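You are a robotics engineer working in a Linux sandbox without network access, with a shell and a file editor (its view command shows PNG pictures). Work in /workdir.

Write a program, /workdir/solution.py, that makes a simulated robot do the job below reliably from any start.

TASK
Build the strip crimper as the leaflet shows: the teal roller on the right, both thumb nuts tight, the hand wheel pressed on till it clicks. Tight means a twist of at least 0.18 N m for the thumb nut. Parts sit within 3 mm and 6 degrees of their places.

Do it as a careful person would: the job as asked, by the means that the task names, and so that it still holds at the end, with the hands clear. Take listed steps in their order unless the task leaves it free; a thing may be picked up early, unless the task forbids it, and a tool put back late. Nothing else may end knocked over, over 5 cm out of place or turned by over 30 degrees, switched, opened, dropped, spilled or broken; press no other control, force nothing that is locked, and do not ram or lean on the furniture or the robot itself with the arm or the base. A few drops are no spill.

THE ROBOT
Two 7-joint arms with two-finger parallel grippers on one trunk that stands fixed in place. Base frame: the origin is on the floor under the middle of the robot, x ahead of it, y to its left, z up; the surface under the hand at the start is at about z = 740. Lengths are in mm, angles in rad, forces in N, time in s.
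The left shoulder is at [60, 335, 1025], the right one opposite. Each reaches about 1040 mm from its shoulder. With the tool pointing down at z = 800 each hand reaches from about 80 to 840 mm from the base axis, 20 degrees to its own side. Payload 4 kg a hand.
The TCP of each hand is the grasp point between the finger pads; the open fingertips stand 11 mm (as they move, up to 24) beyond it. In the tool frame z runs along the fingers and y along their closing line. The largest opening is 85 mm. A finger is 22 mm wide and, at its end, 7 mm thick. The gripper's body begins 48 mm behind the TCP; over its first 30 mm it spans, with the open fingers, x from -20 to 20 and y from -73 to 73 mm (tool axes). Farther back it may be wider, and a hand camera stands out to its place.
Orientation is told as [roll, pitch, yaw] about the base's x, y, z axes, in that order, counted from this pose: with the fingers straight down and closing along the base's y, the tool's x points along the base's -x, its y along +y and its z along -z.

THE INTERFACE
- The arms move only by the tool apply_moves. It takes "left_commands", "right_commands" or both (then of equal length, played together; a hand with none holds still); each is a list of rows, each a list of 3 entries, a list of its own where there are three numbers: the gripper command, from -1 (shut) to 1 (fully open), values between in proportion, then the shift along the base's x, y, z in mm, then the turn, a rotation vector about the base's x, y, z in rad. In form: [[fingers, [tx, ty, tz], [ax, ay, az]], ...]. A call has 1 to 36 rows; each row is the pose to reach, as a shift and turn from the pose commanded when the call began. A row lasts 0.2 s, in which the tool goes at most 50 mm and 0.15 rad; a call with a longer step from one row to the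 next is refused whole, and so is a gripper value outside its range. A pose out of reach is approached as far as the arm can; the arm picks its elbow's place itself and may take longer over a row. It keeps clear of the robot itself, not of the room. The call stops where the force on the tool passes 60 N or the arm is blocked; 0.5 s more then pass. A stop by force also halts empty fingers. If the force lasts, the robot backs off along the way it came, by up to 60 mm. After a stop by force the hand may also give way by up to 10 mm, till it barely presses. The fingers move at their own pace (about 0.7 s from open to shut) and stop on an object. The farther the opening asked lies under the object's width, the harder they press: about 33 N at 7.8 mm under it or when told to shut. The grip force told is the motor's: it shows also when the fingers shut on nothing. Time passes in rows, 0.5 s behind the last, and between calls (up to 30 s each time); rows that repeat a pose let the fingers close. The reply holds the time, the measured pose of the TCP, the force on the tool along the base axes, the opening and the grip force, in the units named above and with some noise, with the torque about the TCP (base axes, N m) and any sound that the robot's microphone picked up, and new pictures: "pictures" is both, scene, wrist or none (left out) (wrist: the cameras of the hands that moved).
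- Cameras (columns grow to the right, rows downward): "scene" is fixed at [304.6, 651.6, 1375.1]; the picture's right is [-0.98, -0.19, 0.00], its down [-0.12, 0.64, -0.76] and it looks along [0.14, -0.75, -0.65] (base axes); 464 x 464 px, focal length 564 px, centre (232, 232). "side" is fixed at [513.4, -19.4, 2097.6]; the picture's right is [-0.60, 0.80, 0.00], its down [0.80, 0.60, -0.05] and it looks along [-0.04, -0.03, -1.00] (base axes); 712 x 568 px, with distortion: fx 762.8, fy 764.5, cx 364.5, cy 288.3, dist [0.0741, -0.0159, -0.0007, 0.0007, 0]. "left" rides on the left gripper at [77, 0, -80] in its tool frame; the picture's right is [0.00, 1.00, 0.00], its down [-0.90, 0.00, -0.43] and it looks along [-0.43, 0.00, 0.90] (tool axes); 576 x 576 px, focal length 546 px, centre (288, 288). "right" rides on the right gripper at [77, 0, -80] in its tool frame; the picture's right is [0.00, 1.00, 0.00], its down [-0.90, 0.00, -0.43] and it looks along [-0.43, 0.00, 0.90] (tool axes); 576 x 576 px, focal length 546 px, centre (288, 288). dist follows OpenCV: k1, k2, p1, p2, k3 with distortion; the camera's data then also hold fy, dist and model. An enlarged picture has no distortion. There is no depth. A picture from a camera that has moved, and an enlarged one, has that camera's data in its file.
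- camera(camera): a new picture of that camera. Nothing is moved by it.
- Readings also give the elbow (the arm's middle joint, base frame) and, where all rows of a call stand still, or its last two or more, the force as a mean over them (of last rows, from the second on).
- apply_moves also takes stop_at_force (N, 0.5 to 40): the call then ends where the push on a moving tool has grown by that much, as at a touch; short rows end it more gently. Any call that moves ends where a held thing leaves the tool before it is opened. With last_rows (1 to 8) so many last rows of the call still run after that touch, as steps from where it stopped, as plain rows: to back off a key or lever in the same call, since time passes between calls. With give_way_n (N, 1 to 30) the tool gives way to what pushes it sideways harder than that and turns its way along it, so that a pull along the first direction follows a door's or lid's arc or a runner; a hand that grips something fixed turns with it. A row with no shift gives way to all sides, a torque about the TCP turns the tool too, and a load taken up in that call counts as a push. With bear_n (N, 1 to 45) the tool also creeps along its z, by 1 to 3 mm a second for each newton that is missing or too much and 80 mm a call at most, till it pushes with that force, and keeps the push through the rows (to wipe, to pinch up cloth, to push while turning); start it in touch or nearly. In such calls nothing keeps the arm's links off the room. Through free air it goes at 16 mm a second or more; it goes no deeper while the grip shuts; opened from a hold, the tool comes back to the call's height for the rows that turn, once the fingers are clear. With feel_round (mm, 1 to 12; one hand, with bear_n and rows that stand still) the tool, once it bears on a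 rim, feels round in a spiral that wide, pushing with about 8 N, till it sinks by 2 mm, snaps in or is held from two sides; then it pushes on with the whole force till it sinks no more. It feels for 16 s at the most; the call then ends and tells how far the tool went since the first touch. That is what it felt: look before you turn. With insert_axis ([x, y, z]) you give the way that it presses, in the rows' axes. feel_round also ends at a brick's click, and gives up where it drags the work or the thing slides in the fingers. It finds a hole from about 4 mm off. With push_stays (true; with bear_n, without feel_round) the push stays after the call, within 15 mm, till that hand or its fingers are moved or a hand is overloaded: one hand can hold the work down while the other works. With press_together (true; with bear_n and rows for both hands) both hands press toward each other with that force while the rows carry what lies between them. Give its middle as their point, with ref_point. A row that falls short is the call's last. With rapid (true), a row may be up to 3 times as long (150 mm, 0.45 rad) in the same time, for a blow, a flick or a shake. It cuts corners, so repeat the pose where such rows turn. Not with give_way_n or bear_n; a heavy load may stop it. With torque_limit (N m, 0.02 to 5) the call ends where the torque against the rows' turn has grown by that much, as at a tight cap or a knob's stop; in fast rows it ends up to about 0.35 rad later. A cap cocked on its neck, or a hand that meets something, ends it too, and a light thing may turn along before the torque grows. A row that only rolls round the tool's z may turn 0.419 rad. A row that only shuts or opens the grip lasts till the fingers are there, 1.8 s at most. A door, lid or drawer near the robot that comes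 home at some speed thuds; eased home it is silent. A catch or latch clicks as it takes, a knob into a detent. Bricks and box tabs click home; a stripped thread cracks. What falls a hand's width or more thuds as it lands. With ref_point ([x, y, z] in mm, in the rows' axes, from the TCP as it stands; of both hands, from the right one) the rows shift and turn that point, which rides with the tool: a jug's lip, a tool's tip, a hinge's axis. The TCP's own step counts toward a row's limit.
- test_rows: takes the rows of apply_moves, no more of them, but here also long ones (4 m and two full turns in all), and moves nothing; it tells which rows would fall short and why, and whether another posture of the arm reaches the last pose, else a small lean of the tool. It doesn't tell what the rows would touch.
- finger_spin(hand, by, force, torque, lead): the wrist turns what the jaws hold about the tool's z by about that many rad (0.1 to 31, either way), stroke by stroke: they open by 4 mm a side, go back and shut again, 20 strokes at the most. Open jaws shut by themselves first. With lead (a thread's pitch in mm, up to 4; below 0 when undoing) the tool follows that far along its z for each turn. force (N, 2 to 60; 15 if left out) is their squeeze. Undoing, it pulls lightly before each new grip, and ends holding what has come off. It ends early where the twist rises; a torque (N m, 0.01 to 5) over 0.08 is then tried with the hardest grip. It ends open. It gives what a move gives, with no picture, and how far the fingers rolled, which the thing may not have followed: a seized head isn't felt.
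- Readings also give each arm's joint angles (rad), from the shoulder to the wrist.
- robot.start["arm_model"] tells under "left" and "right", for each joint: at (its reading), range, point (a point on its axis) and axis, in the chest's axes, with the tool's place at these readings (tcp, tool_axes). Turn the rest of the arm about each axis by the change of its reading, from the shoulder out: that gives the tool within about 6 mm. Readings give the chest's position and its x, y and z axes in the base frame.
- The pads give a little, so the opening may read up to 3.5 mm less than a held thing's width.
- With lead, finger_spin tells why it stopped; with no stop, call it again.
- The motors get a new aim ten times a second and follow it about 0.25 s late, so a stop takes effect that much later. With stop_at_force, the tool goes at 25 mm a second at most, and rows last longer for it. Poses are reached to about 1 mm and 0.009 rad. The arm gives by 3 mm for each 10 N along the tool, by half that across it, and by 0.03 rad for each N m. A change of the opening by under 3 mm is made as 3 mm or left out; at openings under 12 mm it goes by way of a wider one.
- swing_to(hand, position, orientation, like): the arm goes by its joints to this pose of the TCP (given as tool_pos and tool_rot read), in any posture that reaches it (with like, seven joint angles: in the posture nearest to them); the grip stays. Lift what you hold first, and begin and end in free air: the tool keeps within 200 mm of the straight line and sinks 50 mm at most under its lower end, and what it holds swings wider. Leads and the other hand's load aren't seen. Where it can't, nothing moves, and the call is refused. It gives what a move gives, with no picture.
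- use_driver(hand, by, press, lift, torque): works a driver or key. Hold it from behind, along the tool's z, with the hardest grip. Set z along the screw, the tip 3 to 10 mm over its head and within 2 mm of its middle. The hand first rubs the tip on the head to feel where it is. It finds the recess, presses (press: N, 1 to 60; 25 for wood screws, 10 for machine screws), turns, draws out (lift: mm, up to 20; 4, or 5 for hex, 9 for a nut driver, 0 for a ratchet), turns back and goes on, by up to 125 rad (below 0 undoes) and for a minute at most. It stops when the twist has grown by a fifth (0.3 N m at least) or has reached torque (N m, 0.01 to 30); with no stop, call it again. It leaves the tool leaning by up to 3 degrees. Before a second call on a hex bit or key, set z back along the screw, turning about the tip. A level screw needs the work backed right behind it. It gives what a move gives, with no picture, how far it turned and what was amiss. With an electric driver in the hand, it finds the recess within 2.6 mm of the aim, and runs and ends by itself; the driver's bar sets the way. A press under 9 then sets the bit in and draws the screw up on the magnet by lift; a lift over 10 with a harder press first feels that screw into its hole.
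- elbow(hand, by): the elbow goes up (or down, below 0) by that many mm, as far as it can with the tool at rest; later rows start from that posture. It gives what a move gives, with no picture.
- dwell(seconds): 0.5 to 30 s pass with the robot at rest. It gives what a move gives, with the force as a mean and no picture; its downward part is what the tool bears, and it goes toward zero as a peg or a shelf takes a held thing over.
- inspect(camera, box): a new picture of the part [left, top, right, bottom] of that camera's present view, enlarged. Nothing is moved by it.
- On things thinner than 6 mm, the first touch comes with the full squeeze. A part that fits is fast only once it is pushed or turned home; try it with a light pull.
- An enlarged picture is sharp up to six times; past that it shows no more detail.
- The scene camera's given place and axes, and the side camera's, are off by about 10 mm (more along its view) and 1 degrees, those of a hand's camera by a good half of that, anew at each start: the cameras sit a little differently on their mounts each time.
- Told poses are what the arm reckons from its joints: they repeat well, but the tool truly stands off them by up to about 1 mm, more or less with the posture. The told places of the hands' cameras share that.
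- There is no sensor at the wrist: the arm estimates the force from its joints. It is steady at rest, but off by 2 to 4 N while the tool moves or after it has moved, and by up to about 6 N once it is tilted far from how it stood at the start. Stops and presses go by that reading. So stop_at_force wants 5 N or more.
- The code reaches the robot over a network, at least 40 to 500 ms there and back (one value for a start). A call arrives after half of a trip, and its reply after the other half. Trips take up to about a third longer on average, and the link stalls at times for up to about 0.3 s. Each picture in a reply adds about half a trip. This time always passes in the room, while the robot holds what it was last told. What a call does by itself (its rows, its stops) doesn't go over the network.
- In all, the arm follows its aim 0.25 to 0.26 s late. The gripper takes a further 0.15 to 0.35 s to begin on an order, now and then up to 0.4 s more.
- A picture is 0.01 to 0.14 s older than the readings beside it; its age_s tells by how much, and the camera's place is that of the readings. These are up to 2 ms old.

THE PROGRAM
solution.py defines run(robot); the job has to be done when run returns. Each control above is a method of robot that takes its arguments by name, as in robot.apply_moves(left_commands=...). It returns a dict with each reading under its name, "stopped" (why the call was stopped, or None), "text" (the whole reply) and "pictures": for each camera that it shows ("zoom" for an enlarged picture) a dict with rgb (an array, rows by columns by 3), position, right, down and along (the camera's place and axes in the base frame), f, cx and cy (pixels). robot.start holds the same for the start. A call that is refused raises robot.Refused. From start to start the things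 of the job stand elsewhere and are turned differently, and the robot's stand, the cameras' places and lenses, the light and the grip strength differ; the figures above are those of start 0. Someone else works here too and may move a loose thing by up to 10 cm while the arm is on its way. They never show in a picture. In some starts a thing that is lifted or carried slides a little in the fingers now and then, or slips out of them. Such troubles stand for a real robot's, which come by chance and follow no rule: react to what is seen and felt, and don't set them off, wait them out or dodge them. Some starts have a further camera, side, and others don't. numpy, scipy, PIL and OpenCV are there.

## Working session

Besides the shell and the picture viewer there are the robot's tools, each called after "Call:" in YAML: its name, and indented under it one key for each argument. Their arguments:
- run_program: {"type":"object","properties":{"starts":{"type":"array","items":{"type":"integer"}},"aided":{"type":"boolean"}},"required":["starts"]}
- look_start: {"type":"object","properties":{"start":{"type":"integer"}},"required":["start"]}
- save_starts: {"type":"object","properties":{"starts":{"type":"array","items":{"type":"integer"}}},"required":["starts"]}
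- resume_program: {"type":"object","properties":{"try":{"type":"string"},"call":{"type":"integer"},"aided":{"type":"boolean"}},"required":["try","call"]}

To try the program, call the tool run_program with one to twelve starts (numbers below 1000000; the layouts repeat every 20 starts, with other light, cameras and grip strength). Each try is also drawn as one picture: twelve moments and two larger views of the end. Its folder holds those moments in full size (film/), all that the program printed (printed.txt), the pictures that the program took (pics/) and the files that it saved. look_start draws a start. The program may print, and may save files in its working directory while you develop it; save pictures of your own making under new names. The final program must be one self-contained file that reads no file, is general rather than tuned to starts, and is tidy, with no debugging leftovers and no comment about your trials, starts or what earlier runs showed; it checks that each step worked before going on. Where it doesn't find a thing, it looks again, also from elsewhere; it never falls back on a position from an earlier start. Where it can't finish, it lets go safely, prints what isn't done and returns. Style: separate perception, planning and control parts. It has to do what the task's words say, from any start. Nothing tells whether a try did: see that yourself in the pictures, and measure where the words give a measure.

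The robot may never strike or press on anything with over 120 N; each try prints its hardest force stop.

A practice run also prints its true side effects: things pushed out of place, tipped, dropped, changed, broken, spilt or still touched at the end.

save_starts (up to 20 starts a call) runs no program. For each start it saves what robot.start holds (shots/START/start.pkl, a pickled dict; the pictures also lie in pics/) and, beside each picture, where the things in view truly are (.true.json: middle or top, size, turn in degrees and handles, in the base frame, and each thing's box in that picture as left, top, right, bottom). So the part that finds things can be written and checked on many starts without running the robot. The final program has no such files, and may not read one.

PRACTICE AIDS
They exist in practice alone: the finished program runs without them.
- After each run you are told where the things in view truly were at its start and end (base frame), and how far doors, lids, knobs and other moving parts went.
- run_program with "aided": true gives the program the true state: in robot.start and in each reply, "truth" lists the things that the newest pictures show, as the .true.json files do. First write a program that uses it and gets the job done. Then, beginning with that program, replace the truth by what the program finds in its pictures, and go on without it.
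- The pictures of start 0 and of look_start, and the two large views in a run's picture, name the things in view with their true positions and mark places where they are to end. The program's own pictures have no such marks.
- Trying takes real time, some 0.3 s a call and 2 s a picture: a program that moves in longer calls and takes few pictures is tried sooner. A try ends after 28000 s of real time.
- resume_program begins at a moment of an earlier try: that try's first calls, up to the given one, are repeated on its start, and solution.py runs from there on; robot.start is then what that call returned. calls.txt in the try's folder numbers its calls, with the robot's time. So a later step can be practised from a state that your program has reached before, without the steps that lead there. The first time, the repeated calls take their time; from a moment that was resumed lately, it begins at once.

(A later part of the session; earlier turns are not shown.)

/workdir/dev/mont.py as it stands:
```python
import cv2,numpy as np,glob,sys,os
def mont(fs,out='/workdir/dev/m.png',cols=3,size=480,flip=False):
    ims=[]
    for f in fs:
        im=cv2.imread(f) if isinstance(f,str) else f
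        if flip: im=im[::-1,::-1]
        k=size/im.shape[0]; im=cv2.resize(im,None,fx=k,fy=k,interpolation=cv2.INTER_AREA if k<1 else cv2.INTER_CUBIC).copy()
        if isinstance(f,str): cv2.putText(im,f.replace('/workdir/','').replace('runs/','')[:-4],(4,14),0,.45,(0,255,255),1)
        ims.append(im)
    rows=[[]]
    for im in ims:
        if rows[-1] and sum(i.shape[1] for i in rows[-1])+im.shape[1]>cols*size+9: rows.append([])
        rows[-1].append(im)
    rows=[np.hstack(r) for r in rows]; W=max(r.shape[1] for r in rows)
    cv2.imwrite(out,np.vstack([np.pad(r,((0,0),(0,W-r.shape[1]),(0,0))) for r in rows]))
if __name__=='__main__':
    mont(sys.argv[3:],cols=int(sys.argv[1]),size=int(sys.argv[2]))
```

```bash
cd /workdir; cat src/h_hand.py src/i_rig.py
```

```text
# =============================================================================
# Control: one hand
# =============================================================================

class Setback(Exception):
    """A step did not work out and has to be tried again."""


class Lost(Setback):
    """Something is not where it was thought to be, so the table has to be looked over."""


@contextmanager
def shunning(arm, tool):
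    """After a setback, later plans prefer tool poses other than this one."""
    try:
        yield
    except Setback:
        arm.failed_poses.append(tool)
        raise


class Hand:
    """One arm with its gripper and camera. Its poses are in the frame of its own pictures."""

    def __init__(self, robot, side):
        self.robot, self.side = robot, side
        self.arm = Arm(robot.start['arm_model'][side], np.array(robot.start['chest position']))
        self.mount_error = np.eye(4)
        self.offsets = [np.zeros(6)]
        self.fingers, self.held, self.width, self.tint = 1.0, None, None, None
        self.clicked = False
        self.read(robot.start)
        self.aim = self.pose

    def read(self, reply):
        self.reply = reply
        axes = Rotation.from_euler('xyz', reply[f'{self.side}_tool_rot']).as_matrix() @ DOWN
        self.reading = frame(reply[f'{self.side}_tool_pos'], axes)
        offset = np.mean(self.offsets[-8:], 0)
        self.pose = shifted(turned(self.reading, offset[3:]), offset[:3])
        self.opening = reply[f'{self.side}_opening']
        self.elbow = np.array(reply[f'{self.side}_elbow'])
        self.roll = self.arm.roll_sense * reply[f'{self.side}_joint angles'][6]
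        self.stopped = reply['stopped']
        self.clicked |= any(line.startswith('heard') and ('snap' in line or 'click' in line)
                            for line in reply['text'].splitlines())

    def call(self, control, **arguments):
        try:
            return getattr(self.robot, control)(**arguments)
        except self.robot.Refused as refusal:
            raise Setback(f'the robot refused a call: {refusal}') from refusal

    @property
    def points(self):
        """Points, in the tool frame, on the hand and on what it holds."""
        opening = 5 * np.ceil(self.opening / 5)
        load = [carry(self.held.pose, self.held.kind.shape.points[::5])] if self.held else []
        return np.vstack([*gripper_points(opening, opening - 5), *load])

    @property
    def safe_height(self):
        return CARRY_HEIGHT if self.held else FREE_HEIGHT

    def load_screens(self):
        return [carry(self.pose, self.held.triangles)] if self.held else []

    def play(self, poses, rest=0, **options):
        """Runs through at most 36 poses in one call; true if nothing stopped it."""
        start, poses = self.aim, [*poses, *[poses[-1]] * rest]
        rows = [[self.fingers, (pose[:3, 3] - start[:3, 3]).tolist(),
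                 turn_vector(pose[:3, :3] @ start[:3, :3].T).tolist()] for pose in poses]
        self.read(self.call('apply_moves', **{f'{self.side}_commands': rows}, **options))
        self.aim = poses[-1]
        if 'on the row' in self.reply['text']:
            way = unit(poses[-1][:3, 3] - start[:3, 3])
            self.aim = shifted(poses[-1], way * (way @ (self.pose - poses[-1])[:3, 3]))
        elif self.stopped or 'measured one' in self.reply['text']:
            self.aim = self.pose
        return not self.stopped

    def follow(self, poses, rest=2):
        """Follows a way through free air, piece by piece, keeping the elbow up."""
        poses, goal = list(poses), poses[-1]
        while poses:
            count = 1
            while count < min(len(poses), 30) and self.drift_to(poses[count]) < 1:
                count += 1
            piece, poses = poses[:count], poses[count:]
            self.play_freely(piece, 0 if poses else rest)
            if not -0.6 < self.arm.swivel(self.pose, self.elbow) < 0.35:
                self.raise_elbow()
        if self.off_aim(1.8, 0.025):
            self.aim = self.pose
            self.play_freely(straight(self.aim, goal, 10), 2)

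    def play_freely(self, poses, rest):
        if not self.play(poses, rest):
            raise Setback(f'the {self.side} arm was stopped: {self.stopped}')
        if self.off_aim(18, 0.3):
            self.aim = self.pose
            raise Setback(f'the {self.side} arm fell short')

    def off_aim(self, distance, angle):
        return (np.linalg.norm(deviation(self.aim, self.pose), axis=1) > (distance, angle)).any()

    def drift_to(self, pose):
        """A measure of how far the elbow may swing on the way to that pose; 1 is enough for one call."""
        swing = turn_vector(pose[:3, :3] @ self.aim[:3, :3].T)
        return abs(swing[2]) / 1.1 + np.hypot(*swing[:2]) / 0.4 + np.linalg.norm((pose - self.aim)[:2, 3]) / 600

    def raise_elbow(self):
        aim = self.aim
        self.read(self.call('elbow', hand=self.side, by=200))
        if self.stopped or 'measured one' in self.reply['text']:
            self.aim = self.pose
            self.play(straight(self.aim, aim, 10), 1)

    def allowing_for_lag(self, goal):
        """The aim that brings the tool to the goal if it stays as far off its aim as it is now."""
        shift, swing = deviation(self.aim, self.pose)
        return shifted(turned(goal, swing), np.clip(shift, -2, 2))

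    def feel(self, goal, pace=1.0, force=6):
        """Goes straight toward the goal; true if it got there without a touch."""
        poses = straight(self.aim, goal, pace)
        for piece in np.array_split(poses, len(poses) // 34 + 1):
            if not self.play(piece, 1, stop_at_force=force):
                return False
        return True

    def feel_round(self):
        """Bears down lightly and feels round in a small spiral until the held part sinks."""
        self.play([self.aim], 2, bear_n=10, feel_round=2.5, insert_axis=[0, 0, -1])
        self.aim = self.pose

    def spin(self, by, torque):
        """Turns a nut by strokes, following its thread; gives the turns made and whether the torque was reached."""
        self.read(self.call('finger_spin', hand=self.side, by=by, force=15, torque=torque, lead=float(np.sign(by))))
        self.aim, self.fingers = self.pose, float(np.interp(self.opening, OPENINGS, FINGER_COMMANDS))
        return self.reply['fingers rolled'] / (2 * np.pi), 'torque asked for' in (self.stopped or '')

    def set_opening(self, width):
        self.fingers = float(np.interp(width, OPENINGS, FINGER_COMMANDS))
        self.play([self.aim], 2)

    def take(self, part, width):
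        """Shuts the fingers on a part, given in the tool frame; true if they stop at its width."""
        self.set_opening(0)
        self.held, self.width = part, width
        return self.holds()

    def holds(self):
        if self.held and not -4.5 < self.opening - self.width < 2.5:
            self.held = None
        return self.held is not None

    def let_go(self):
        self.set_opening(self.width + 7)
        self.held = None

    def look(self, point=None, size=None):
        """A picture of the whole view, or of `size` mm round a point."""
        if point is None:
            reply = self.call('camera', camera=self.side)
            data = reply['pictures'][self.side]
        else:
            camera = self.robot.start['pictures'][self.side]
            width = len(camera['rgb'])
            local = carry(inverse(self.pose @ CAMERA_MOUNT @ self.mount_error), point)
            half = np.clip(camera['f'] * size / local[2], width / 6, width) / 2
            middle = np.clip((camera['cx'], camera['cy']) + camera['f'] * local[:2] / local[2], half, width - half)
            reply = self.call('inspect', camera=self.side, box=np.r_[middle - half, middle + half].round().tolist())
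            data = reply['pictures']['zoom']
        picture = Picture(data, self.mount_error, self.tint)
        self.offsets.append(np.r_[(picture.tool - self.reading)[:3, 3],
                                  turn_vector(picture.tool[:3, :3] @ self.reading[:3, :3].T)])
        self.pose = picture.tool
        picture.screens.append(carry(self.pose, finger_screen(self.opening)))
        return picture
# =============================================================================
# Control: getting about with two arms, and looking round
# =============================================================================

PARKED = (380, 380, 1060), 0.6, 0
SURVEY_VIEWS = (((380, 50, 1090), 0, 0.3), ((520, 50, 1090), 0, 0), ((520, 220, 1090), 0.2, 0),
                ((380, 220, 1090), 0.2, 0.3), ((380, 370, 1090), 0.5, 0.3), ((520, 370, 1090), 0.5, 0))
SURVEY_OFFSETS = np.array([[0, 0, 0], [-25, -45, -40], [-25, 45, -40], [0, 130, 0], [-60, -80, -70]])
SEARCH_ORDER = ('teal roller', 'plate', 'guide', 'wheel', 'yellow roller', 'nut', 'washer', 'spacer', 'pin')
SURE = 0.38


class Rig:
    """Both arms. One works while the other is parked."""

    def __init__(self, robot, world):
        self.world = world
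        self.hands = [Hand(robot, side) for side in ('left', 'right')]
        self.working = min(self.hands, key=lambda hand: abs(hand.pose[1, 3]))

    @property
    def holder(self):
        return next((hand for hand in self.hands if hand.held), None)

    @property
    def clicked(self):
        return any(hand.clicked for hand in self.hands)

    def forget_clicks(self):
        for hand in self.hands:
            hand.clicked = False

    def rise(self, hand):
        goal = lifted(hand.aim, hand.points, hand.safe_height)
        if goal[2, 3] > hand.aim[2, 3] + 1:
            hand.follow(straight(hand.aim, goal, 8 if hand.held else 15), 1)

    def travel(self, hand, goal):
        """Goes at a safe height to the goal, or to the place above it, with the other hand out of the way."""
        if hand is not self.working:
            self.park(self.working)
            self.working = hand
        self.rise(hand)
        points, height = hand.points, hand.safe_height
        hand.follow(route(hand.arm, self.world.relief(), hand.aim, hand.roll, lifted(goal, points, height),
                          points, height, 25 if hand.held else 38))

    def go_to_station(self, hand, place, yaw, pitch):
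        outward = hand.arm.outward
        self.travel(hand, frame(np.array(place) * (1, outward, 1), tool_axes(outward * yaw, pitch * Y)))

    def park(self, hand):
        self.working = hand
        self.go_to_station(hand, *PARKED)


class Scout:
    """Uses the hand cameras to keep the world up to date."""

    def __init__(self, rig, world):
        self.rig, self.world = rig, world
        self.surveys = 0
        self.unaligned = list(rig.hands)
        self.false_sightings = []

    def calibrate(self):
        """Measures how each hand's camera sits on its mount."""
        for hand in sorted(self.rig.hands, key=lambda hand: hand is self.rig.working):
            self.rig.park(hand)
            fits = []
            for opening in (60, 45, 70, 52):
                hand.set_opening(opening)
                fits.append(measure_mount(hand.look(carry(hand.pose, (0, 0, 4)), opening + 50), hand.opening))
                if fits[-1][1] > 0.75:
                    break
                self.rig.go_to_station(hand, (330 + 2 * opening, 500 - 3 * opening, 1060), 0.4, 0)
            error, score = max(fits, key=lambda fit: fit[1])
            if score < 0.5:
                raise Setback(f'the {hand.side} camera does not show the fingers clearly')
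            hand.mount_error[:] = error
            self.rig.park(hand)

    def survey(self):
        """Looks over the whole table, each time from other places, and measures the parts not yet known."""
        offset = SURVEY_OFFSETS[self.surveys % len(SURVEY_OFFSETS)]
        self.surveys += 1
        pictures = []
        for hand in sorted(self.rig.hands, key=lambda hand: hand is not self.rig.working):
            self.open_wide(hand)
            own = []
            for place, yaw, pitch in SURVEY_VIEWS:
                self.rig.go_to_station(hand, place + offset, yaw, pitch)
                own.append(hand.look())
                own[-1].screens += hand.load_screens()
            hand.tint = table_tint(own) if hand.tint is None else hand.tint
            for picture in own:
                picture.tint = hand.tint
            pictures += own
        self.map_table(pictures)
        for hand in sorted(self.unaligned, key=lambda hand: hand is not self.rig.working):
            self.align_camera(hand)
            self.map_table(pictures)
        self.take_stock(pictures)

    def align_camera(self, hand):
        """Refines the camera's mount by looking down at a nearby fixture from three sides."""
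        world = self.world
        for name in sorted(('roller board', 'frame board', 'base'),
                           key=lambda name: np.linalg.norm(world.fixtures[name][:3, 3] - hand.arm.shoulder))[:2]:
            pose, pictures = world.fixtures[name], []
            for tool in thirds_of_a_turn(hand.arm, np.r_[pose[:2, 3], TABLE + 280]):
                self.rig.travel(hand, tool)
                pictures.append(hand.look())
            if refine_mount(pictures, SHAPES[name], pose, world.screens(pose[:3, 3], 120)):
                break
        self.unaligned.remove(hand)

    def open_wide(self, hand):
        if not hand.held and hand.opening < 80:
            self.rig.rise(hand)
            hand.set_opening(85)

    def map_table(self, pictures):
        world, known = self.world, [part.triangles for part in self.world.parts()]
        found = {name: settle_flat(pictures, SHAPES[name], [pose], known) for name, pose in world.fixtures.items()}
        if found.get('leaflet', [0])[0] < 0.5:
            found['leaflet'] = find_leaflet(pictures)
        for picture in pictures:
            picture.screens.append(Thing('leaflet', found['leaflet'][1]).triangles)
            picture.masks = colour_masks(picture)
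        if len(found) == 1 or min(score for score, _ in found.values()) < 0.5:
            for name, fit in find_slabs(pictures, [part.triangles for part in world.built.values()]).items():
                found[name] = max(found.get(name, fit), fit, key=lambda fit: fit[0])
        for name, (score, pose) in found.items():
            if score < (0.5 if name == 'base' else 0.35):
                raise Setback(f'the {name} was not found')
        for name, (_, pose) in found.items():
            if name not in world.fixtures or np.linalg.norm((pose - world.fixtures[name])[:2, 3]) > 8:
                world.loose = []
            world.fixtures[name] = pose
        world.bare_table = find_bare_table(pictures)

    def take_stock(self, pictures):
        world = self.world
        for name in SEARCH_ORDER:
            missing = self.missing(name)
            if missing <= 0:
                continue
            spots = sightings(pictures, KINDS[name], [part.triangles for part in world.parts()])
            if name == 'pin':
                spots = [*carry(world.fixtures['roller board'], HOLDER_PLACES), *spots]
            spots = [spot for spot in spots if world.relief().gaps(spot, 0) > -120]
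            spots.sort(key=lambda spot: sum(other == name and np.linalg.norm(spot - where) < 12
                                            for other, where in self.false_sightings))
            for spot in spots[:missing + 4]:
                if self.missing(name) and not world.near(name, spot, 9) and not self.examine(KINDS[name], spot):
                    self.false_sightings.append((name, spot))

    def missing(self, name):
        """How many parts of that name are not accounted for."""
        known = [*self.world.parts(), *(hand.held for hand in self.rig.hands if hand.held)]
        return sum(seat.kind.name == name for seat in STEPS) - sum(part.name == name for part in known)

    def close_views(self, spot, size):
        """Enlarged pictures of a spot from two sides."""
        hands = [hand for hand in self.rig.hands if not hand.held]
        hand = min(hands, key=lambda hand: np.linalg.norm(spot - hand.arm.shoulder) - 60 * (hand is self.rig.working))
        self.open_wide(hand)
        pictures, rays = [], []
        for slant in (0.33, 0.65):
            pose, ray = viewpoint(hand.arm, self.world.relief(), spot, hand.aim, slant, rays)
            if pose is None:
                return []
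            self.rig.travel(hand, pose)
            pictures.append(hand.look(spot, size))
            rays.append(ray)
        return pictures

    def examine(self, kind, spot):
        """Measures a part near that spot and notes it as loose; None if there is none."""
        world, pictures = self.world, self.close_views(spot, view_size(kind))
        if not pictures:
            return None
        share, pose = measure_part(pictures, kind, spot, world.screens(spot, 15), world.relief())
        if share < SURE or world.near(kind.name, pose[:3, 3], 4):
            return None
        world.loose.append(Thing(kind.name, settled(kind, pose)))
        return world.loose[-1]

    def locate_base(self, pictures, **options):
        world = self.world
        share, pose = measure_base(pictures, world.base, [part.triangles for part in world.parts()], **options)
        if share < 0.5:
            raise Lost('the base is no longer where it was')
        world.fixtures['base'] = pose
```

```bash
cd /workdir; cat src/j_handling.py src/k_job.py; cat dev/x_log.py dev/x_drop.py
```

```text
# =============================================================================
# Control: picking parts up and setting them down
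# =============================================================================

class Handler:
    def __init__(self, rig, scout, world):
        self.rig, self.scout, self.world = rig, scout, world

    def fetch(self, seat):
        """Picks up a part for the seat, with a grip fit to build it in or else to turn it over."""
        world = self.world
        parts = [part for part in world.loose if part.kind is seat.kind]
        if not parts:
            raise Lost(f'no {seat.kind.name} was found')
        for direct in (True, False):
            plans = []
            for part in parts:
                relief = world.relief(part)
                for hand in self.rig.hands:
                    targets = (seat_targets(world, seat) if direct else
                               table_targets(world, relief, hand.arm, part.kind, part.place))
                    grip = best_grip(hand.arm, relief, part, targets, seat.kind.lean if direct else np.pi)
                    if grip:
                        plans.append((grip.cost + 0.5 * (hand is not self.rig.working), hand, part, grip))
            if plans:
                _, hand, part, grip = min(plans, key=lambda plan: plan[0])
                with shunning(hand.arm, part.pose @ grip.pose):
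                    self.pick(hand, part, grip)
                return
        world.loose.remove(parts[0])
        raise Lost(f'the {seat.kind.name} cannot be gripped where it lies')

    def approach(self, hand, part, grip):
        """Brings the open fingers just short of the part, looking twice on the way; gives the part's pose."""
        kind, pictures = part.kind, []
        pose = shifted(part.pose, (self.world.relief(part).resting(part) - part.pose)[:3, 3] / 2)
        screens = self.world.screens(part.place, 40, part)
        goal = pose @ grip.pose
        standoff = (carry(inverse(goal) @ pose, kind.shape.points)[:, 2].min() - fingertip(grip.opening) - 8) * goal[:3, 2]
        self.rig.travel(hand, shifted(goal, standoff + 45 * Z))
        hand.set_opening(grip.opening)
        for nearer in (False, True):
            if nearer and not hand.feel(shifted(pose @ grip.pose, standoff), 5, 10):
                raise Setback(f'something is in the way of the {kind.name}')
            pictures.append(hand.look(pose[:3, 3], view_size(kind) * 0.8))
            share, pose = confirm_part(pictures, kind, pose, screens)
            if share < 0.33 or np.linalg.norm(pose[:3, 3] - part.place) > 8:
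                self.world.loose.remove(part)
                raise Lost(f'the {kind.name} is no longer where it was')
        return pose

    def pick(self, hand, part, grip):
        kind, pose = part.kind, self.approach(hand, part, grip)
        self.world.loose.remove(part)
        goal = pose @ grip.pose
        grazing = self.world.relief().gaps(carry(goal, gripper_points(grip.opening, grip.width)[0]), 0).min() < 1.3
        aim = hand.allowing_for_lag(goal)
        if not hand.feel(shifted(aim, -4 * grazing * Z), 1 if grazing else 2):
            hand.play([shifted(hand.aim, 1.2 * Z)], 1)
        elif grazing:
            hand.play([aim], 1)
        if np.linalg.norm((hand.pose - goal)[:3, 3]) > 4.5:
            raise Lost(f'the fingers met something beside the {kind.name}')
        held = inverse(upended(kind, inverse(pose) @ hand.pose))
        held[1, 3] = 0
        if not hand.take(Thing(kind.name, held), grip.width):
            raise Lost(f'the fingers missed the {kind.name}')
        self.rig.rise(hand)
        self.check_hold(hand)

    def check_hold(self, hand):
        """Measures how the part sits between the fingers; gives the picture."""
        kind = hand.held.kind
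        if not hand.holds():
            raise Lost(f'the {kind.name} slipped out of the fingers')
        picture = hand.look(carry(hand.pose, hand.held.place), view_size(kind) * 0.8)
        for greatest_swing in (0.48, 1.6):
            share, pose = measure_held(picture, kind, hand.held.pose, greatest_swing)
            if share > 0.28:
                hand.held.pose = pose
                break
        return picture

    def target_for(self, hand, targets):
        return best_target(hand.arm, self.world.relief(), inverse(hand.held.pose), hand.width, targets)[1]

    def set_down(self, hand):
        """Sets the held part on a free spot, and measures it there."""
        kind, world = hand.held.kind, self.world
        target = self.target_for(hand, table_targets(world, world.relief(), hand.arm, kind, hand.pose[:3, 3]))
        if target is None:
            raise Setback(f'there is no place to set the {kind.name} down')
        with shunning(hand.arm, target @ inverse(hand.held.pose)):
            self.rig.travel(hand, target @ inverse(hand.held.pose))
            self.check_hold(hand)
            goal = target @ inverse(hand.held.pose)
            if not hand.feel(shifted(goal, 6 * Z), 4, 8):
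                raise Setback(f'the spot for the {kind.name} is not free')
        hand.feel(hand.allowing_for_lag(shifted(goal, -9 * Z)), 0.7, 5)
        hand.let_go()
        if not self.scout.examine(kind, target[:3, 3]):
            raise Lost(f'the {kind.name} is not where it was set down')
# =============================================================================
# Control: the job
# =============================================================================

ATTEMPTS = 12
TIGHT_TORQUE, FINAL_TORQUE = 0.21, 0.29
PRESS_FORCES = (30, 39)


class Job:
    def __init__(self, robot):
        self.world = World()
        self.rig = Rig(robot, self.world)
        self.scout = Scout(self.rig, self.world)
        self.handler = Handler(self.rig, self.scout, self.world)
        self.to_do = list(STEPS)
        self.stale = True

    # ------------------------------------------------------------- putting a part on its seat

    def bring(self, seat):
        """Gets a part onto its seat, setting it down and gripping it anew as often as that takes."""
        for _ in range(7):
            if not self.rig.holder:
                if self.adopt(seat):
                    return
                self.handler.fetch(seat)
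            hand = self.rig.holder
            fit = angle_between(hand.held.pose[:3, 2], -Z) < seat.kind.lean + 0.35
            target = self.handler.target_for(hand, seat_targets(self.world, seat, 2.5)) if fit else None
            if target is None:
                self.handler.set_down(hand)
                continue
            with shunning(hand.arm, target @ inverse(hand.held.pose)):
                if self.mount(hand, seat, heading((inverse(self.world.base) @ target)[:, 0])):
                    return
        raise Setback(f'no good grip on the {seat.kind.name} was found')

    def mount(self, hand, seat, spin):
        """Lowers the held part onto its seat and lets go; false if it has shifted too much for the plan."""
        depth, planned = seat.mouth - seat.floor, hand.held.pose
        low_enough, deepest = seat.catch + seat.slack + 1.5, seat.catch - seat.push / 2

        def tool_at(rise):
            return shifted(self.world.home(seat, spin) @ inverse(hand.held.pose), rise * Z)

        def rise_left():
            return (hand.pose - tool_at(0))[2, 3]

        def views():
            pictures = [self.handler.check_hold(hand), hand.look()]
            for picture in pictures:
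                picture.screens += hand.load_screens()
            return pictures

        self.rig.forget_clicks()
        self.rig.travel(hand, tool_at(depth + 10))
        far = views()[1:]
        self.scout.locate_base(far)
        if (np.linalg.norm(deviation(hand.held.pose, planned), axis=1) > (5, 0.15)).any():
            return False
        for attempt in range(3):
            hand.feel(tool_at(depth + 7), 4, 10)
            hand.play([hand.aim], 1)
            self.scout.locate_base(far + views(), reaches=(1.5, 0.8, 0.5, 0.3))
            hand.play(straight(hand.aim, hand.allowing_for_lag(tool_at(depth + 2.5)), 1.5), 2)
            hand.feel(hand.allowing_for_lag(tool_at(deepest)), force=seat.push)
            if hand.holds() and rise_left() > low_enough:
                hand.feel_round()
                hand.feel(shifted(hand.aim, min(-1, deepest - rise_left()) * Z), force=seat.push)
            if not hand.holds() or rise_left() < low_enough:
                break
            hand.follow(straight(hand.aim, shifted(hand.aim, (depth + 12 - rise_left()) * Z), 3))
            if seat.kind.name == 'teal roller':
                spin += (-1) ** attempt * (attempt + 1) * TOOTH_PITCH / 5
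        else:
            self.handler.set_down(hand)
            raise Setback(f'the {seat.label} does not go home')
        hand.let_go()
        self.verify(hand, seat, spin)
        return True

    def verify(self, hand, seat, spin=0.0):
        """Checks in pictures that a part sits on its seat, and notes it as built in."""
        world, kind = self.world, seat.kind
        world.built.pop(seat.label, None)
        self.rig.rise(hand)
        hand.set_opening(max(hand.opening, 60))
        home = world.home(seat, spin)
        spot, size = home[:3, 3], max(100, view_size(kind))
        pictures = [hand.look(spot, size)]
        for second_look in (False, True):
            if second_look:
                pictures = self.scout.close_views(spot, size) or pictures
                self.scout.locate_base([self.rig.working.look()])
                home = world.home(seat, spin)
            share, pose = measure_built(pictures, kind, home, world.screens(spot, 40), {0, 4, seat.catch})
            if share > SURE and self.note_built(seat, pose):
                return
        if not self.scout.examine(kind, spot) or not self.adopt(seat):
            raise Lost(f'the {seat.label} is not on its seat')

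    def note_built(self, seat, pose):
        """Notes a part in that pose as built in, if it is on the seat."""
        kind, local = seat.kind, inverse(self.world.base) @ pose
        if kind.reversible and local[2, 2] < 0:
            local = local @ frame(axes=turn(np.pi * X))
        offset, spin = (local - seat.pose())[:3, 3], heading(local[:, 0])
        highest = 10 if seat.catch else 2
        if (np.hypot(*offset[:2]) > 3.5 or not -2.5 < offset[2] < highest or angle_between(local[:3, 2], Z) > 0.09
                or kind.period >= np.pi and abs(wrap(spin, kind.period)) > 0.09):
            return False
        self.world.built[seat.label] = Thing(kind.name, seat.pose(spin, offset[2] if seat.catch else 0))
        return True

    def adopt(self, seat):
        """Counts a loose part as built in if it already sits on the seat."""
        for part in self.world.loose:
            if part.kind is seat.kind and self.note_built(seat, part.pose):
                self.world.loose.remove(part)
                return True
        return False

    # ------------------------------------------------------------- making a part fast

    def rise_of(self, seat):
        return (self.world.built[seat.label].pose - seat.pose())[2, 3]

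    def stand_over(self, seat, height, opening):
        """Brings a hand over a seated part; gives it, and its pose with the fingertips at that height of the part."""
        def spot():
            return carry(self.world.home(seat), (0, 0, self.rise_of(seat) + height + fingertip(opening)))

        relief = self.world.relief()
        plans = [(*best_station(hand.arm, relief, spot() + 12 * Z, hand.aim, opening), hand) for hand in self.rig.hands]
        _, tool, hand = min(plans, key=lambda plan: plan[0] + 2 * (plan[2] is not self.rig.working))
        self.rig.travel(hand, shifted(tool, 15 * Z))
        self.scout.locate_base([hand.look()])
        hand.set_opening(opening)
        return hand, hand.allowing_for_lag(frame(spot(), tool[:3, :3]))

    def screw_on(self, seat):
        hand, goal = self.stand_over(seat, -1, 36)
        if not hand.feel(goal, 2):
            raise Setback(f'the fingers met something beside the {seat.label}')
        tight, rise, turns = False, self.rise_of(seat), 0
        for _ in range(6):
            more, tight = hand.spin(2 * np.pi * np.clip(rise + 2 - turns, 1, 4), TIGHT_TORQUE)
            turns += more
            if tight or turns > rise + 3:
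                break
            hand.feel(shifted(hand.aim, ((goal - hand.aim)[2, 3] - min(turns, rise)) * Z))
        if tight and turns < rise - 3.5:  # it binds before it is down
            hand.spin(-5, FINAL_TORQUE)
            tight = False
        elif tight:
            hand.spin(1, FINAL_TORQUE)
        hand.set_opening(36)
        self.verify(hand, seat)
        if not tight or self.rise_of(seat) > 3.2:
            raise Setback(f'the {seat.label} is not screwed tight')

    def press_on(self, seat):
        hand, goal = self.stand_over(seat, seat.kind.height / 2, 0)
        hand.feel(shifted(goal, 3 * Z), 2)
        for force in PRESS_FORCES:
            if not self.rig.clicked:
                hand.feel(shifted(goal, -(self.rise_of(seat) + 16) * Z), 0.9, force)
                hand.follow(straight(hand.aim, shifted(goal, 5 * Z), 3))
        self.verify(hand, seat)
        if self.rise_of(seat) > (2.5 if self.rig.clicked else 0.5):
            raise Setback(f'the {seat.label} has not clicked home')

    # ------------------------------------------------------------- the whole

    def persist(self, label, action):
        """Repeats an action until it works, looking round again after anything was lost."""
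        for attempt in range(ATTEMPTS):
            try:
                if attempt:
                    self.get_clear()
                return action()
            except Setback as setback:
                print(f'{label}: {setback}')
                self.stale |= isinstance(setback, Lost) or attempt % 2 == 1
        raise Setback(f'giving up on the {label}')

    def get_clear(self):
        hand = self.rig.working
        hand.play([hand.aim], 3)
        if not hand.holds():
            hand.set_opening(min(85, max(hand.opening + 5, 14)))
        self.rig.rise(hand)

    def do_step(self, seat):
        if self.stale or self.scout.missing(seat.kind.name):
            self.scout.survey()
            self.stale = False
        if seat.label not in self.world.built:
            self.bring(seat)
        if seat.kind.name == 'nut':
            self.screw_on(seat)
        elif seat.kind.name == 'wheel':
            self.press_on(seat)

    def build(self):
        while self.to_do:
            self.persist(self.to_do[0].label, lambda: self.do_step(self.to_do[0]))
            self.to_do.pop(0)

    def finish(self):
        """Sets down what is still held and takes the hands clear."""
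        if self.rig.holder:
            self.handler.set_down(self.rig.holder)
        self.rig.park(self.rig.working)


def run(robot):
    job = Job(robot)
    for stage in (lambda: job.persist('cameras', job.scout.calibrate) or job.build(),
                  lambda: job.persist('way out', job.finish)):
        try:
            stage()
        except Setback as setback:
            print(setback)
    print('Not done: ' + ', '.join(seat.label for seat in job.to_do) if job.to_do else 'The crimper is built.')
import pickle as _pk, time as _time, traceback as _tb, os as _os
np.set_printoptions(precision=2,suppress=True,linewidth=220)
_LOG=open('log.txt','w'); _S=dict(calls=0,n=0,t=0,truth=[],job=None)
def L(*a):
    print('[%d %.0fs]'%(_S['calls'],_S['t']),*a,file=_LOG,flush=True)
class Spy:
    def __init__(s,robot): s.robot=robot; s.start=robot.start; s.Refused=robot.Refused
    def __getattr__(s,n):
        def f(**k):
            r=getattr(s.robot,n)(**k); _S['calls']+=1; _S['t']=r.get('t',_S['t']); _S['truth']=r.get('truth') or _S['truth']
            extra=[l for l in r['text'].split('\n') if not l.startswith(('t:','left_','right_','chest','left joints','right joints','picture','stopped','stops so','truth'))and l.strip() and '.png' not in l]
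            opts={a:b for a,b in k.items() if not a.endswith('commands')}
            if n not in('camera','inspect') and (r.get('stopped') or extra or n=='finger_spin' or 'bear_n' in k):
                h=k.get('hand') or ('left' if 'left_commands' in k else 'right')
                L('   ',n,opts,'|',(r.get('stopped')or'')[:(70 if 'as much as was asked' in (r.get('stopped')or'') else 400)],'|',extra,'F',r.get(h+'_wrist_force'),'T',r.get(h+'_torque'),'P',r.get(h+'_tool_pos'),'w',r.get(h+'_opening'))
            return r
        return f
def _draw(pic,shape,pose,screens=()):
    im=pic.rgb[:,:,::-1].copy()
    idx=shape.visible_edges(pose,pic.eye,[*pic.screens,*screens])
    for u in pic.project(carry(pose,shape.points[idx])):
        if abs(u).max()<1e4: cv2.circle(im,tuple(int(round(v*16)) for v in u),14,(255,0,255),-1,cv2.LINE_AA,4)
    return im
def _save(tag,pics,shape,pose,screens,data):
    _S['n']+=1; name='d%03d_%s'%(_S['n'],tag.replace(' ','-'))
    cv2.imwrite(name+'.jpg',np.hstack([_draw(p,shape,pose,screens) for p in pics]),[cv2.IMWRITE_JPEG_QUALITY,88])
    _pk.dump(dict(pics=[dict(jpg=cv2.imencode('.jpg',p.rgb,[cv2.IMWRITE_JPEG_QUALITY,96])[1],told=p.told,f=p.focal,c=p.centre+.5,fix=p.mount_error.copy(),screens=[s.astype(np.float32) for s in p.screens],tint=getattr(p,'tint',None)) for p in pics],pose=pose,screens=[s.astype(np.float32) for s in screens],**data),open(name+'.pkl','wb'))
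    return name[:4]
def _wrap(name,after):
    f=globals()[name]
    def g(*a,**k):
        t=_time.process_time(); r=f(*a,**k); after(r,_time.process_time()-t,*a,**k); return r
    globals()[name]=g
def _tilt(p): return round(np.degrees(angle_between(p[:3,2],Z)),1)
_NAMES={'axle pin':'pin','thick washer':'washer','short fluted roller':"yellow roller",'necked fluted roller':"teal roller",'slotted strip guide':'guide','spacer':'spacer','top plate':'plate','thumb nut':'nut','hand wheel':'wheel','crimper base':'base'}
def _err(name,pose):
    T=[t for t in _S['truth'] if _NAMES.get(t['name'])==name]
    if not T: return ''
    t=min(T,key=lambda t:np.linalg.norm(pose[:3,3]-t['centre']))
    return 'ERR %s truetilt %s'%((pose[:3,3]-t['centre']).round(1),t.get('tilt'))
_D=[1,1,1,57,57,57]
def _dev(a,b): return (deviation(a,b).ravel()*_D).round(1)
_wrap('measure_part',lambda r,t,pics,kind,spot,screens,rel:L(_save('part_'+kind.name,pics,kind.shape,r[1],screens,dict(kind=kind.name,start=spot)),'part',kind.name,'%.2f'%r[0],r[1][:3,3].round(1),'tilt',_tilt(r[1]),_err(kind.name,r[1])))
_wrap('confirm_part',lambda r,t,pics,kind,pose,screens:L(_save('confirm_'+kind.name,pics,kind.shape,r[1],screens,dict(kind=kind.name,start=pose)),'confirm',kind.name,'%.2f'%r[0],_dev(r[1],pose),_err(kind.name,r[1])))
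_wrap('measure_held',lambda r,t,pic,kind,exp,sw:L(_save('held_'+kind.name,[pic],kind.shape,pic.tool@r[1],(),dict(kind=kind.name,start=exp)),'held',kind.name,'%.2f'%r[0],r[1][:3,3].round(1),'d',_dev(r[1],exp),_err(kind.name,pic.tool@r[1]),'SLID' if (np.linalg.norm(deviation(r[1],exp),axis=1)>(1.5,.03)).any() else ''))
_wrap('measure_base',lambda r,t,pics,pose,screens,**k:L(_save('base',pics,SHAPES['base'],r[1],screens,dict(start=pose)),'base','%.2f'%r[0],r[1][:3,3].round(1),'d',_dev(r[1],pose)))
_wrap('measure_built',lambda r,t,pics,kind,home,screens,rises:L(_save('built_'+kind.name,pics,kind.shape,r[1],screens,dict(kind=kind.name,start=home)),'built',kind.name,'%.2f'%r[0],'d',_dev(r[1],home),_err(kind.name,r[1])))
_wrap('measure_mount',lambda r,t,p,o:L('mount %.2f'%r[1],o))
_wrap('sightings',lambda r,t,p,k,kn:L('sightings',k.name,[s[:2].round().astype(int).tolist() for s in r[:7]]))
_wrap('refine_mount',lambda r,t,p,*a:L('refined',r,p[0].mount_error[:3,3].round(1),np.degrees(turn_vector(p[0].mount_error[:3,:3]))))
_wrap('settle_flat',lambda r,t,p,*a:len(p)==1 and L('  flat %.2f'%r[0],r[1][:2,3].round(2)))
def _method(cls,name,before=None,after=None):
    f=getattr(cls,name)
    def g(*a,**k):
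        if before: before(*a,**k)
        r=f(*a,**k)
        if after: after(r,*a,**k)
        return r
    setattr(cls,name,g)
def _world(w): return dict(fixtures=dict(w.fixtures),loose=[(p.name,p.pose) for p in w.loose],built={k:(p.name,p.pose) for k,p in w.built.items()},bare=w.bare_table)
def _state(job,seat):
    import resource; L('=====',seat.label,'rss',resource.getrusage(resource.RUSAGE_SELF).ru_maxrss//1024); _S['job']=job; rig=job.rig
    _pk.dump(dict(**_world(job.world),start={k:v for k,v in rig.hands[0].robot.start.items() if k in('arm_model','pictures')},to_do=len(job.to_do),stale=job.stale,surveys=job.scout.surveys,
      working=rig.working.side,hands=[dict(mount_error=h.mount_error,offsets=h.offsets,fingers=h.fingers,tint=h.tint,aim=h.aim,width=h.width,held=h.held and (h.held.name,h.held.pose),reply={k:v for k,v in h.reply.items() if k not in('pictures','truth')}) for h in rig.hands]),open('state_%d.pkl'%_S['calls'],'wb'))
def _survey(sc,pics):
    _S['n']+=1; L('SURVEY s%03d'%_S['n'])
    _pk.dump(dict(**_world(sc.world),screens=[],pics=[dict(jpg=cv2.imencode('.jpg',p.rgb,[cv2.IMWRITE_JPEG_QUALITY,97])[1],told=p.told,f=p.focal,c=p.centre+.5,fix=p.mount_error.copy(),screens=[s.astype(np.float32) for s in p.screens],tint=p.tint) for p in pics]),open('s%03d.pkl'%_S['n'],'wb'))
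_method(Scout,'map_table',_survey,lambda r,sc,p:L('fixtures',[(n,v[:2,3].round().tolist(),round(np.degrees(heading(v[:,0])))) for n,v in sc.world.fixtures.items()]))
_method(Job,'do_step',_state)
_method(Handler,'pick',lambda j,h,p,g:L('pick',h.side,p.name,p.place.round(),'cost %.1f open %.0f'%(g.cost,g.opening),'yaw,tilt',(lambda y,t:(round(y,2),t.round(2)))(*yaw_and_tilt((p.pose@g.pose)[:3,:3]))))
_method(Handler,'set_down',lambda j,h:L('SET_DOWN'))
_method(Handler,'target_for',after=lambda r,j,h,t:L('target',None if r is None else (r[:3,3].round(),_tilt(r))))
_method(Hand,'take',after=lambda r,h,p,w:L('take',r,h.opening,w))
def _mount(j,h,seat,spin): _S['m']=(j,seat,spin)
_method(Job,'mount',_mount)
def _where(h):
    if _S.get('m') and h.held and h.held.kind is _S['m'][1].kind:
        j,seat,spin=_S['m']; d=_dev(h.pose@h.held.pose,j.world.home(seat,spin))
        return d if np.hypot(*d[:2])<10 else None
_method(Hand,'feel',after=lambda r,h,*a,**k:_where(h) is not None and L('feel',r,'off home',_where(h)))
_print=print
def print(*a,**k):
    if 'file' in k or str(a[0]).startswith(('Not done','The crimper','Traceback','giving')) or 'File "' in str(a[0]): _print(*a,**k)
    if 'file' not in k: L('PRINT',*a)
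_run=run
def run(robot):
    try:
        if not globals().get('RESUME'): return _run(Spy(robot))
        st=_pk.load(open(RESUME,'rb')); spy=Spy(robot); _S['calls']=int(RESUME.split('_')[-1][:-4])
        spy.start={**st['hands'][0]['reply'],**st['hands'][1]['reply'],**st['start']}
        job=Job(spy); w=job.world; w.fixtures=st['fixtures']; w.loose=[Thing(*p) for p in st['loose']]; w.built={k:Thing(*p) for k,p in st['built'].items()}; w.bare_table=st['bare']
        job.to_do=list(STEPS[-st.get('to_do',14-len(w.built)):]); job.stale=st.get('stale',False); job.scout.surveys=st.get('surveys',1); job.scout.unaligned=[]; _S['job']=job
        for h,d in zip(job.rig.hands,st['hands']):
            h.__dict__.update(d); h.held=d['held'] and Thing(*d['held']); h.read(d['reply'])
            if h.side==st['working']: job.rig.working=h
        resumed(job)
    except Exception:
        print(_tb.format_exc()[-900:])
def resumed(job):
    try: job.build()
    except Setback as s: print(s.args[0])
    job.finish(); print('Not done %d'%len(job.to_do))
# practice only: lets go of carried parts now and then, to exercise the recovery
_rng=None; _DROPS=dict(n=0,last={}); DROP_P=0.3; DROP_MAX=5
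_follow=Hand.follow
def _dropping(hand,poses,rest=2):
    global _rng
    if _rng is None: _rng=np.random.default_rng(int(abs(hand.robot.start['left_tool_pos'][0]*10+hand.mount_error[0,3]*1000)))
    poses=list(poses)
    if hand.held and len(poses)>=5 and _DROPS['n']<DROP_MAX and not _DROPS['last'].get(hand.held.name) and _rng.random()<DROP_P/2:
        k=int(_rng.integers(2,len(poses)-1)); _DROPS['n']+=1; _DROPS['last'][hand.held.name]=1
        _follow(hand,poses[:k],0)
        hand.fingers=float(np.interp(hand.width+9,OPENINGS,FINGER_COMMANDS)); hand.play(poses[k:k+3],1)
        L('DROPPED',hand.held.name,'at',carry(hand.pose,hand.held.place).round())
        raise Setback('test drop')
    return _follow(hand,poses,rest)
Hand.follow=_dropping
```

```bash
cd /workdir; cat dev/lib.py dev/sub.py dev/lg.sh dev/build.py; ls runs | tail -12; ls runs/016_start35 | head -30; cat dev/x_probe.py
```

```text
import os; os.environ['OMP_NUM_THREADS']=os.environ['OPENBLAS_NUM_THREADS']='1'
import glob,pickle,sys,os,json
_g=globals()
for _f in sorted(glob.glob('/workdir/src/*.py')):
    exec(compile(open(_f).read(),_f,'exec'),_g)
sys.path.insert(0,'/workdir/dev')
from mont import mont
np.set_printoptions(precision=3,suppress=True,linewidth=200)
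def draw(pic,items,k=1,screens=()):
    im=cv2.resize(pic.rgb[:,:,::-1].copy(),None,fx=k,fy=k,interpolation=cv2.INTER_CUBIC)
    for shape,pose in items:
        idx=shape.visible_edges(pose,pic.eye,[*pic.screens,*screens])
        for u in (pic.project(carry(pose,shape.points[idx]))+.5)*k-.5:
            if abs(u).max()<1e4: cv2.circle(im,tuple(int(round(v*16)) for v in u),12,(255,0,255),-1,cv2.LINE_AA,4)
    return im
def loadpic(f,fix):
    d=json.load(open(f[:-4]+'.json')); d['rgb']=cv2.imread(f)[:,:,::-1].copy(); return Picture(d,fix,None)
def unlog(l,fix=None):
    t=l['told']
    return Picture(dict(rgb=l['rgb'],position=t[:3,3],right=t[:3,0],down=t[:3,1],along=t[:3,2],f=l['f'],cx=l['c'][0],cy=l['c'][1]),np.eye(4) if fix is None else fix,l.get('tint'))
def bgr(l): return l['rgb'][:,:,::-1].copy()
def load(s,run='009'): return pickle.load(open(f'/workdir/runs/{run}_start{s}/log.pkl','rb'))
STARTS=[0,1,2,3,4,5,7,10,13,15,18,19]
NAMES={'axle pin':'pin','thick washer':'washer','short fluted roller':"yellow roller",'necked fluted roller':"teal roller",'slotted strip guide':'guide','spacer':'spacer','top plate':'plate','thumb nut':'nut','hand wheel':'wheel','crimper base':'base'}
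def pics(st,tag,D=None):
    D=D or load(st); C=pickle.load(open('/workdir/dev/cal.pkl','rb')); out=[]
    for l in D['log']:
        if l['tag']==tag:
            p=unlog(l,C[st,l['h']]); p.screens=[carry(p.tool,finger_screen(l['opening']))]; p.l=l; p.h=l['h']; out.append(p)
    return out
def dbg(f):
    d=pickle.load(open(f,'rb')); P=[]
    for l in d['pics']:
        p=unlog(dict(l,rgb=cv2.imdecode(l['jpg'],1)),l['fix']); p.screens=[s.astype(float) for s in l['screens']]; p.tint=l['tint']; P.append(p)
    if P[0].tint is None:
        sf=glob.glob(os.path.dirname(f)+'/state_*.pkl')
        if sf:
            H=pickle.load(open(sf[0],'rb'))['hands']
            for p in P: p.tint=min(H,key=lambda h:abs(h['mount_error']-p.mount_error).sum())['tint']
    d['pics']=P; d['screens']=[s.astype(float) for s in d['screens']]; d['file']=f
    return d
def state(f):
    st=pickle.load(open(f,'rb')); w=World(); w.fixtures=st['fixtures']; w.loose=[Thing(*p) for p in st['loose']]; w.built={k:Thing(*p) for k,p in st['built'].items()}; w.bare_table=st['bare']
    arms=[Arm(st['start']['arm_model'][s],np.array([0,0,1025])) for s in('left','right')] if 'start' in st else None
    return st,w,arms
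def sub(p,*pairs):
    p='/workdir/'+p; s=open(p).read()
    for a,b in pairs:
        assert a in s,(p,a)
        s=s.replace(a,b)
    open(p,'w').write(s)
def between(p,a,b,new):
    p='/workdir/'+p; s=open(p).read()
    i=s.index(a); j=s.index(b,i) if b else len(s)
    open(p,'w').write(s[:i]+new+s[j:])
#!/bin/bash
# usage: lg.sh run_dir from_pattern nlines
sed -e 's/stopped in row \([0-9]*\) ([a-z]* hand): the force on the tool changed[^|]*|/F@\1 |/' -e 's/apply_moves //' -e "s/{'stop_at_force': \([0-9]*\)}/saf\1/" -e 's/ | \[\] / /' -e 's/  */ /g' /workdir/runs/$1/log.txt | grep -A${3:-40} -m1 -- "$2" | cut -c1-${4:-260}
import glob,sys
parts=[open(f).read().strip('\n') for f in sorted(glob.glob('/workdir/src/*.py'))]
parts+=[open(f).read().strip('\n') for f in sys.argv[1:]]
open('/workdir/solution.py','w').write('\n\n\n'.join(parts)+'\n')
015_start30
015_start31
015_start33
016_start21
016_start23
016_start26
016_start28
016_start32
016_start33
016_start34
016_start35
018_start21
calls.txt
d004_part_teal-roller.jpg
d004_part_teal-roller.pkl
d005_part_plate.jpg
d005_part_plate.pkl
d006_part_guide.jpg
d006_part_guide.pkl
d007_part_guide.jpg
d007_part_guide.pkl
d008_part_wheel.jpg
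d008_part_wheel.pkl
d009_part_yellow-roller.jpg
d009_part_yellow-roller.pkl
d010_part_nut.jpg
d010_part_nut.pkl
d011_part_nut.jpg
d011_part_nut.pkl
d012_part_washer.jpg
d012_part_washer.pkl
d013_part_washer.jpg
d013_part_washer.pkl
d014_part_spacer.jpg
d014_part_spacer.pkl
d015_part_spacer.jpg
d015_part_spacer.pkl
d016_part_pin.jpg
d016_part_pin.pkl
d017_part_pin.jpg
d017_part_pin.pkl
d018_confirm_pin.jpg
def run(robot):
    h=Hand(robot,'right')
    def pose(r): return frame(r['right_tool_pos'],Rotation.from_euler('xyz',r['right_tool_rot']).as_matrix()@DOWN)
    r=robot.camera(camera='right'); _print([k for k in r])
    for step in ((0,0,0),(30,20,-10),(-20,10,5)):
        h.play(straight(h.aim,turned(shifted(h.aim,step),0.2*Z),10),1)
        R=[h.reading]; C=[]
        for i in range(6):
            r=robot.inspect(camera='right',box=[200,200,300,300]); C.append(Picture(r['pictures']['zoom'],np.eye(4),None).tool)
            R.append(pose(r if 'right_tool_pos' in r else robot.dwell(seconds=0.5)))
        for A in (R,C): _print((np.array([deviation(a,A[-1]).ravel() for a in A])*[1,1,1,57,57,57]).round(2).T)
```

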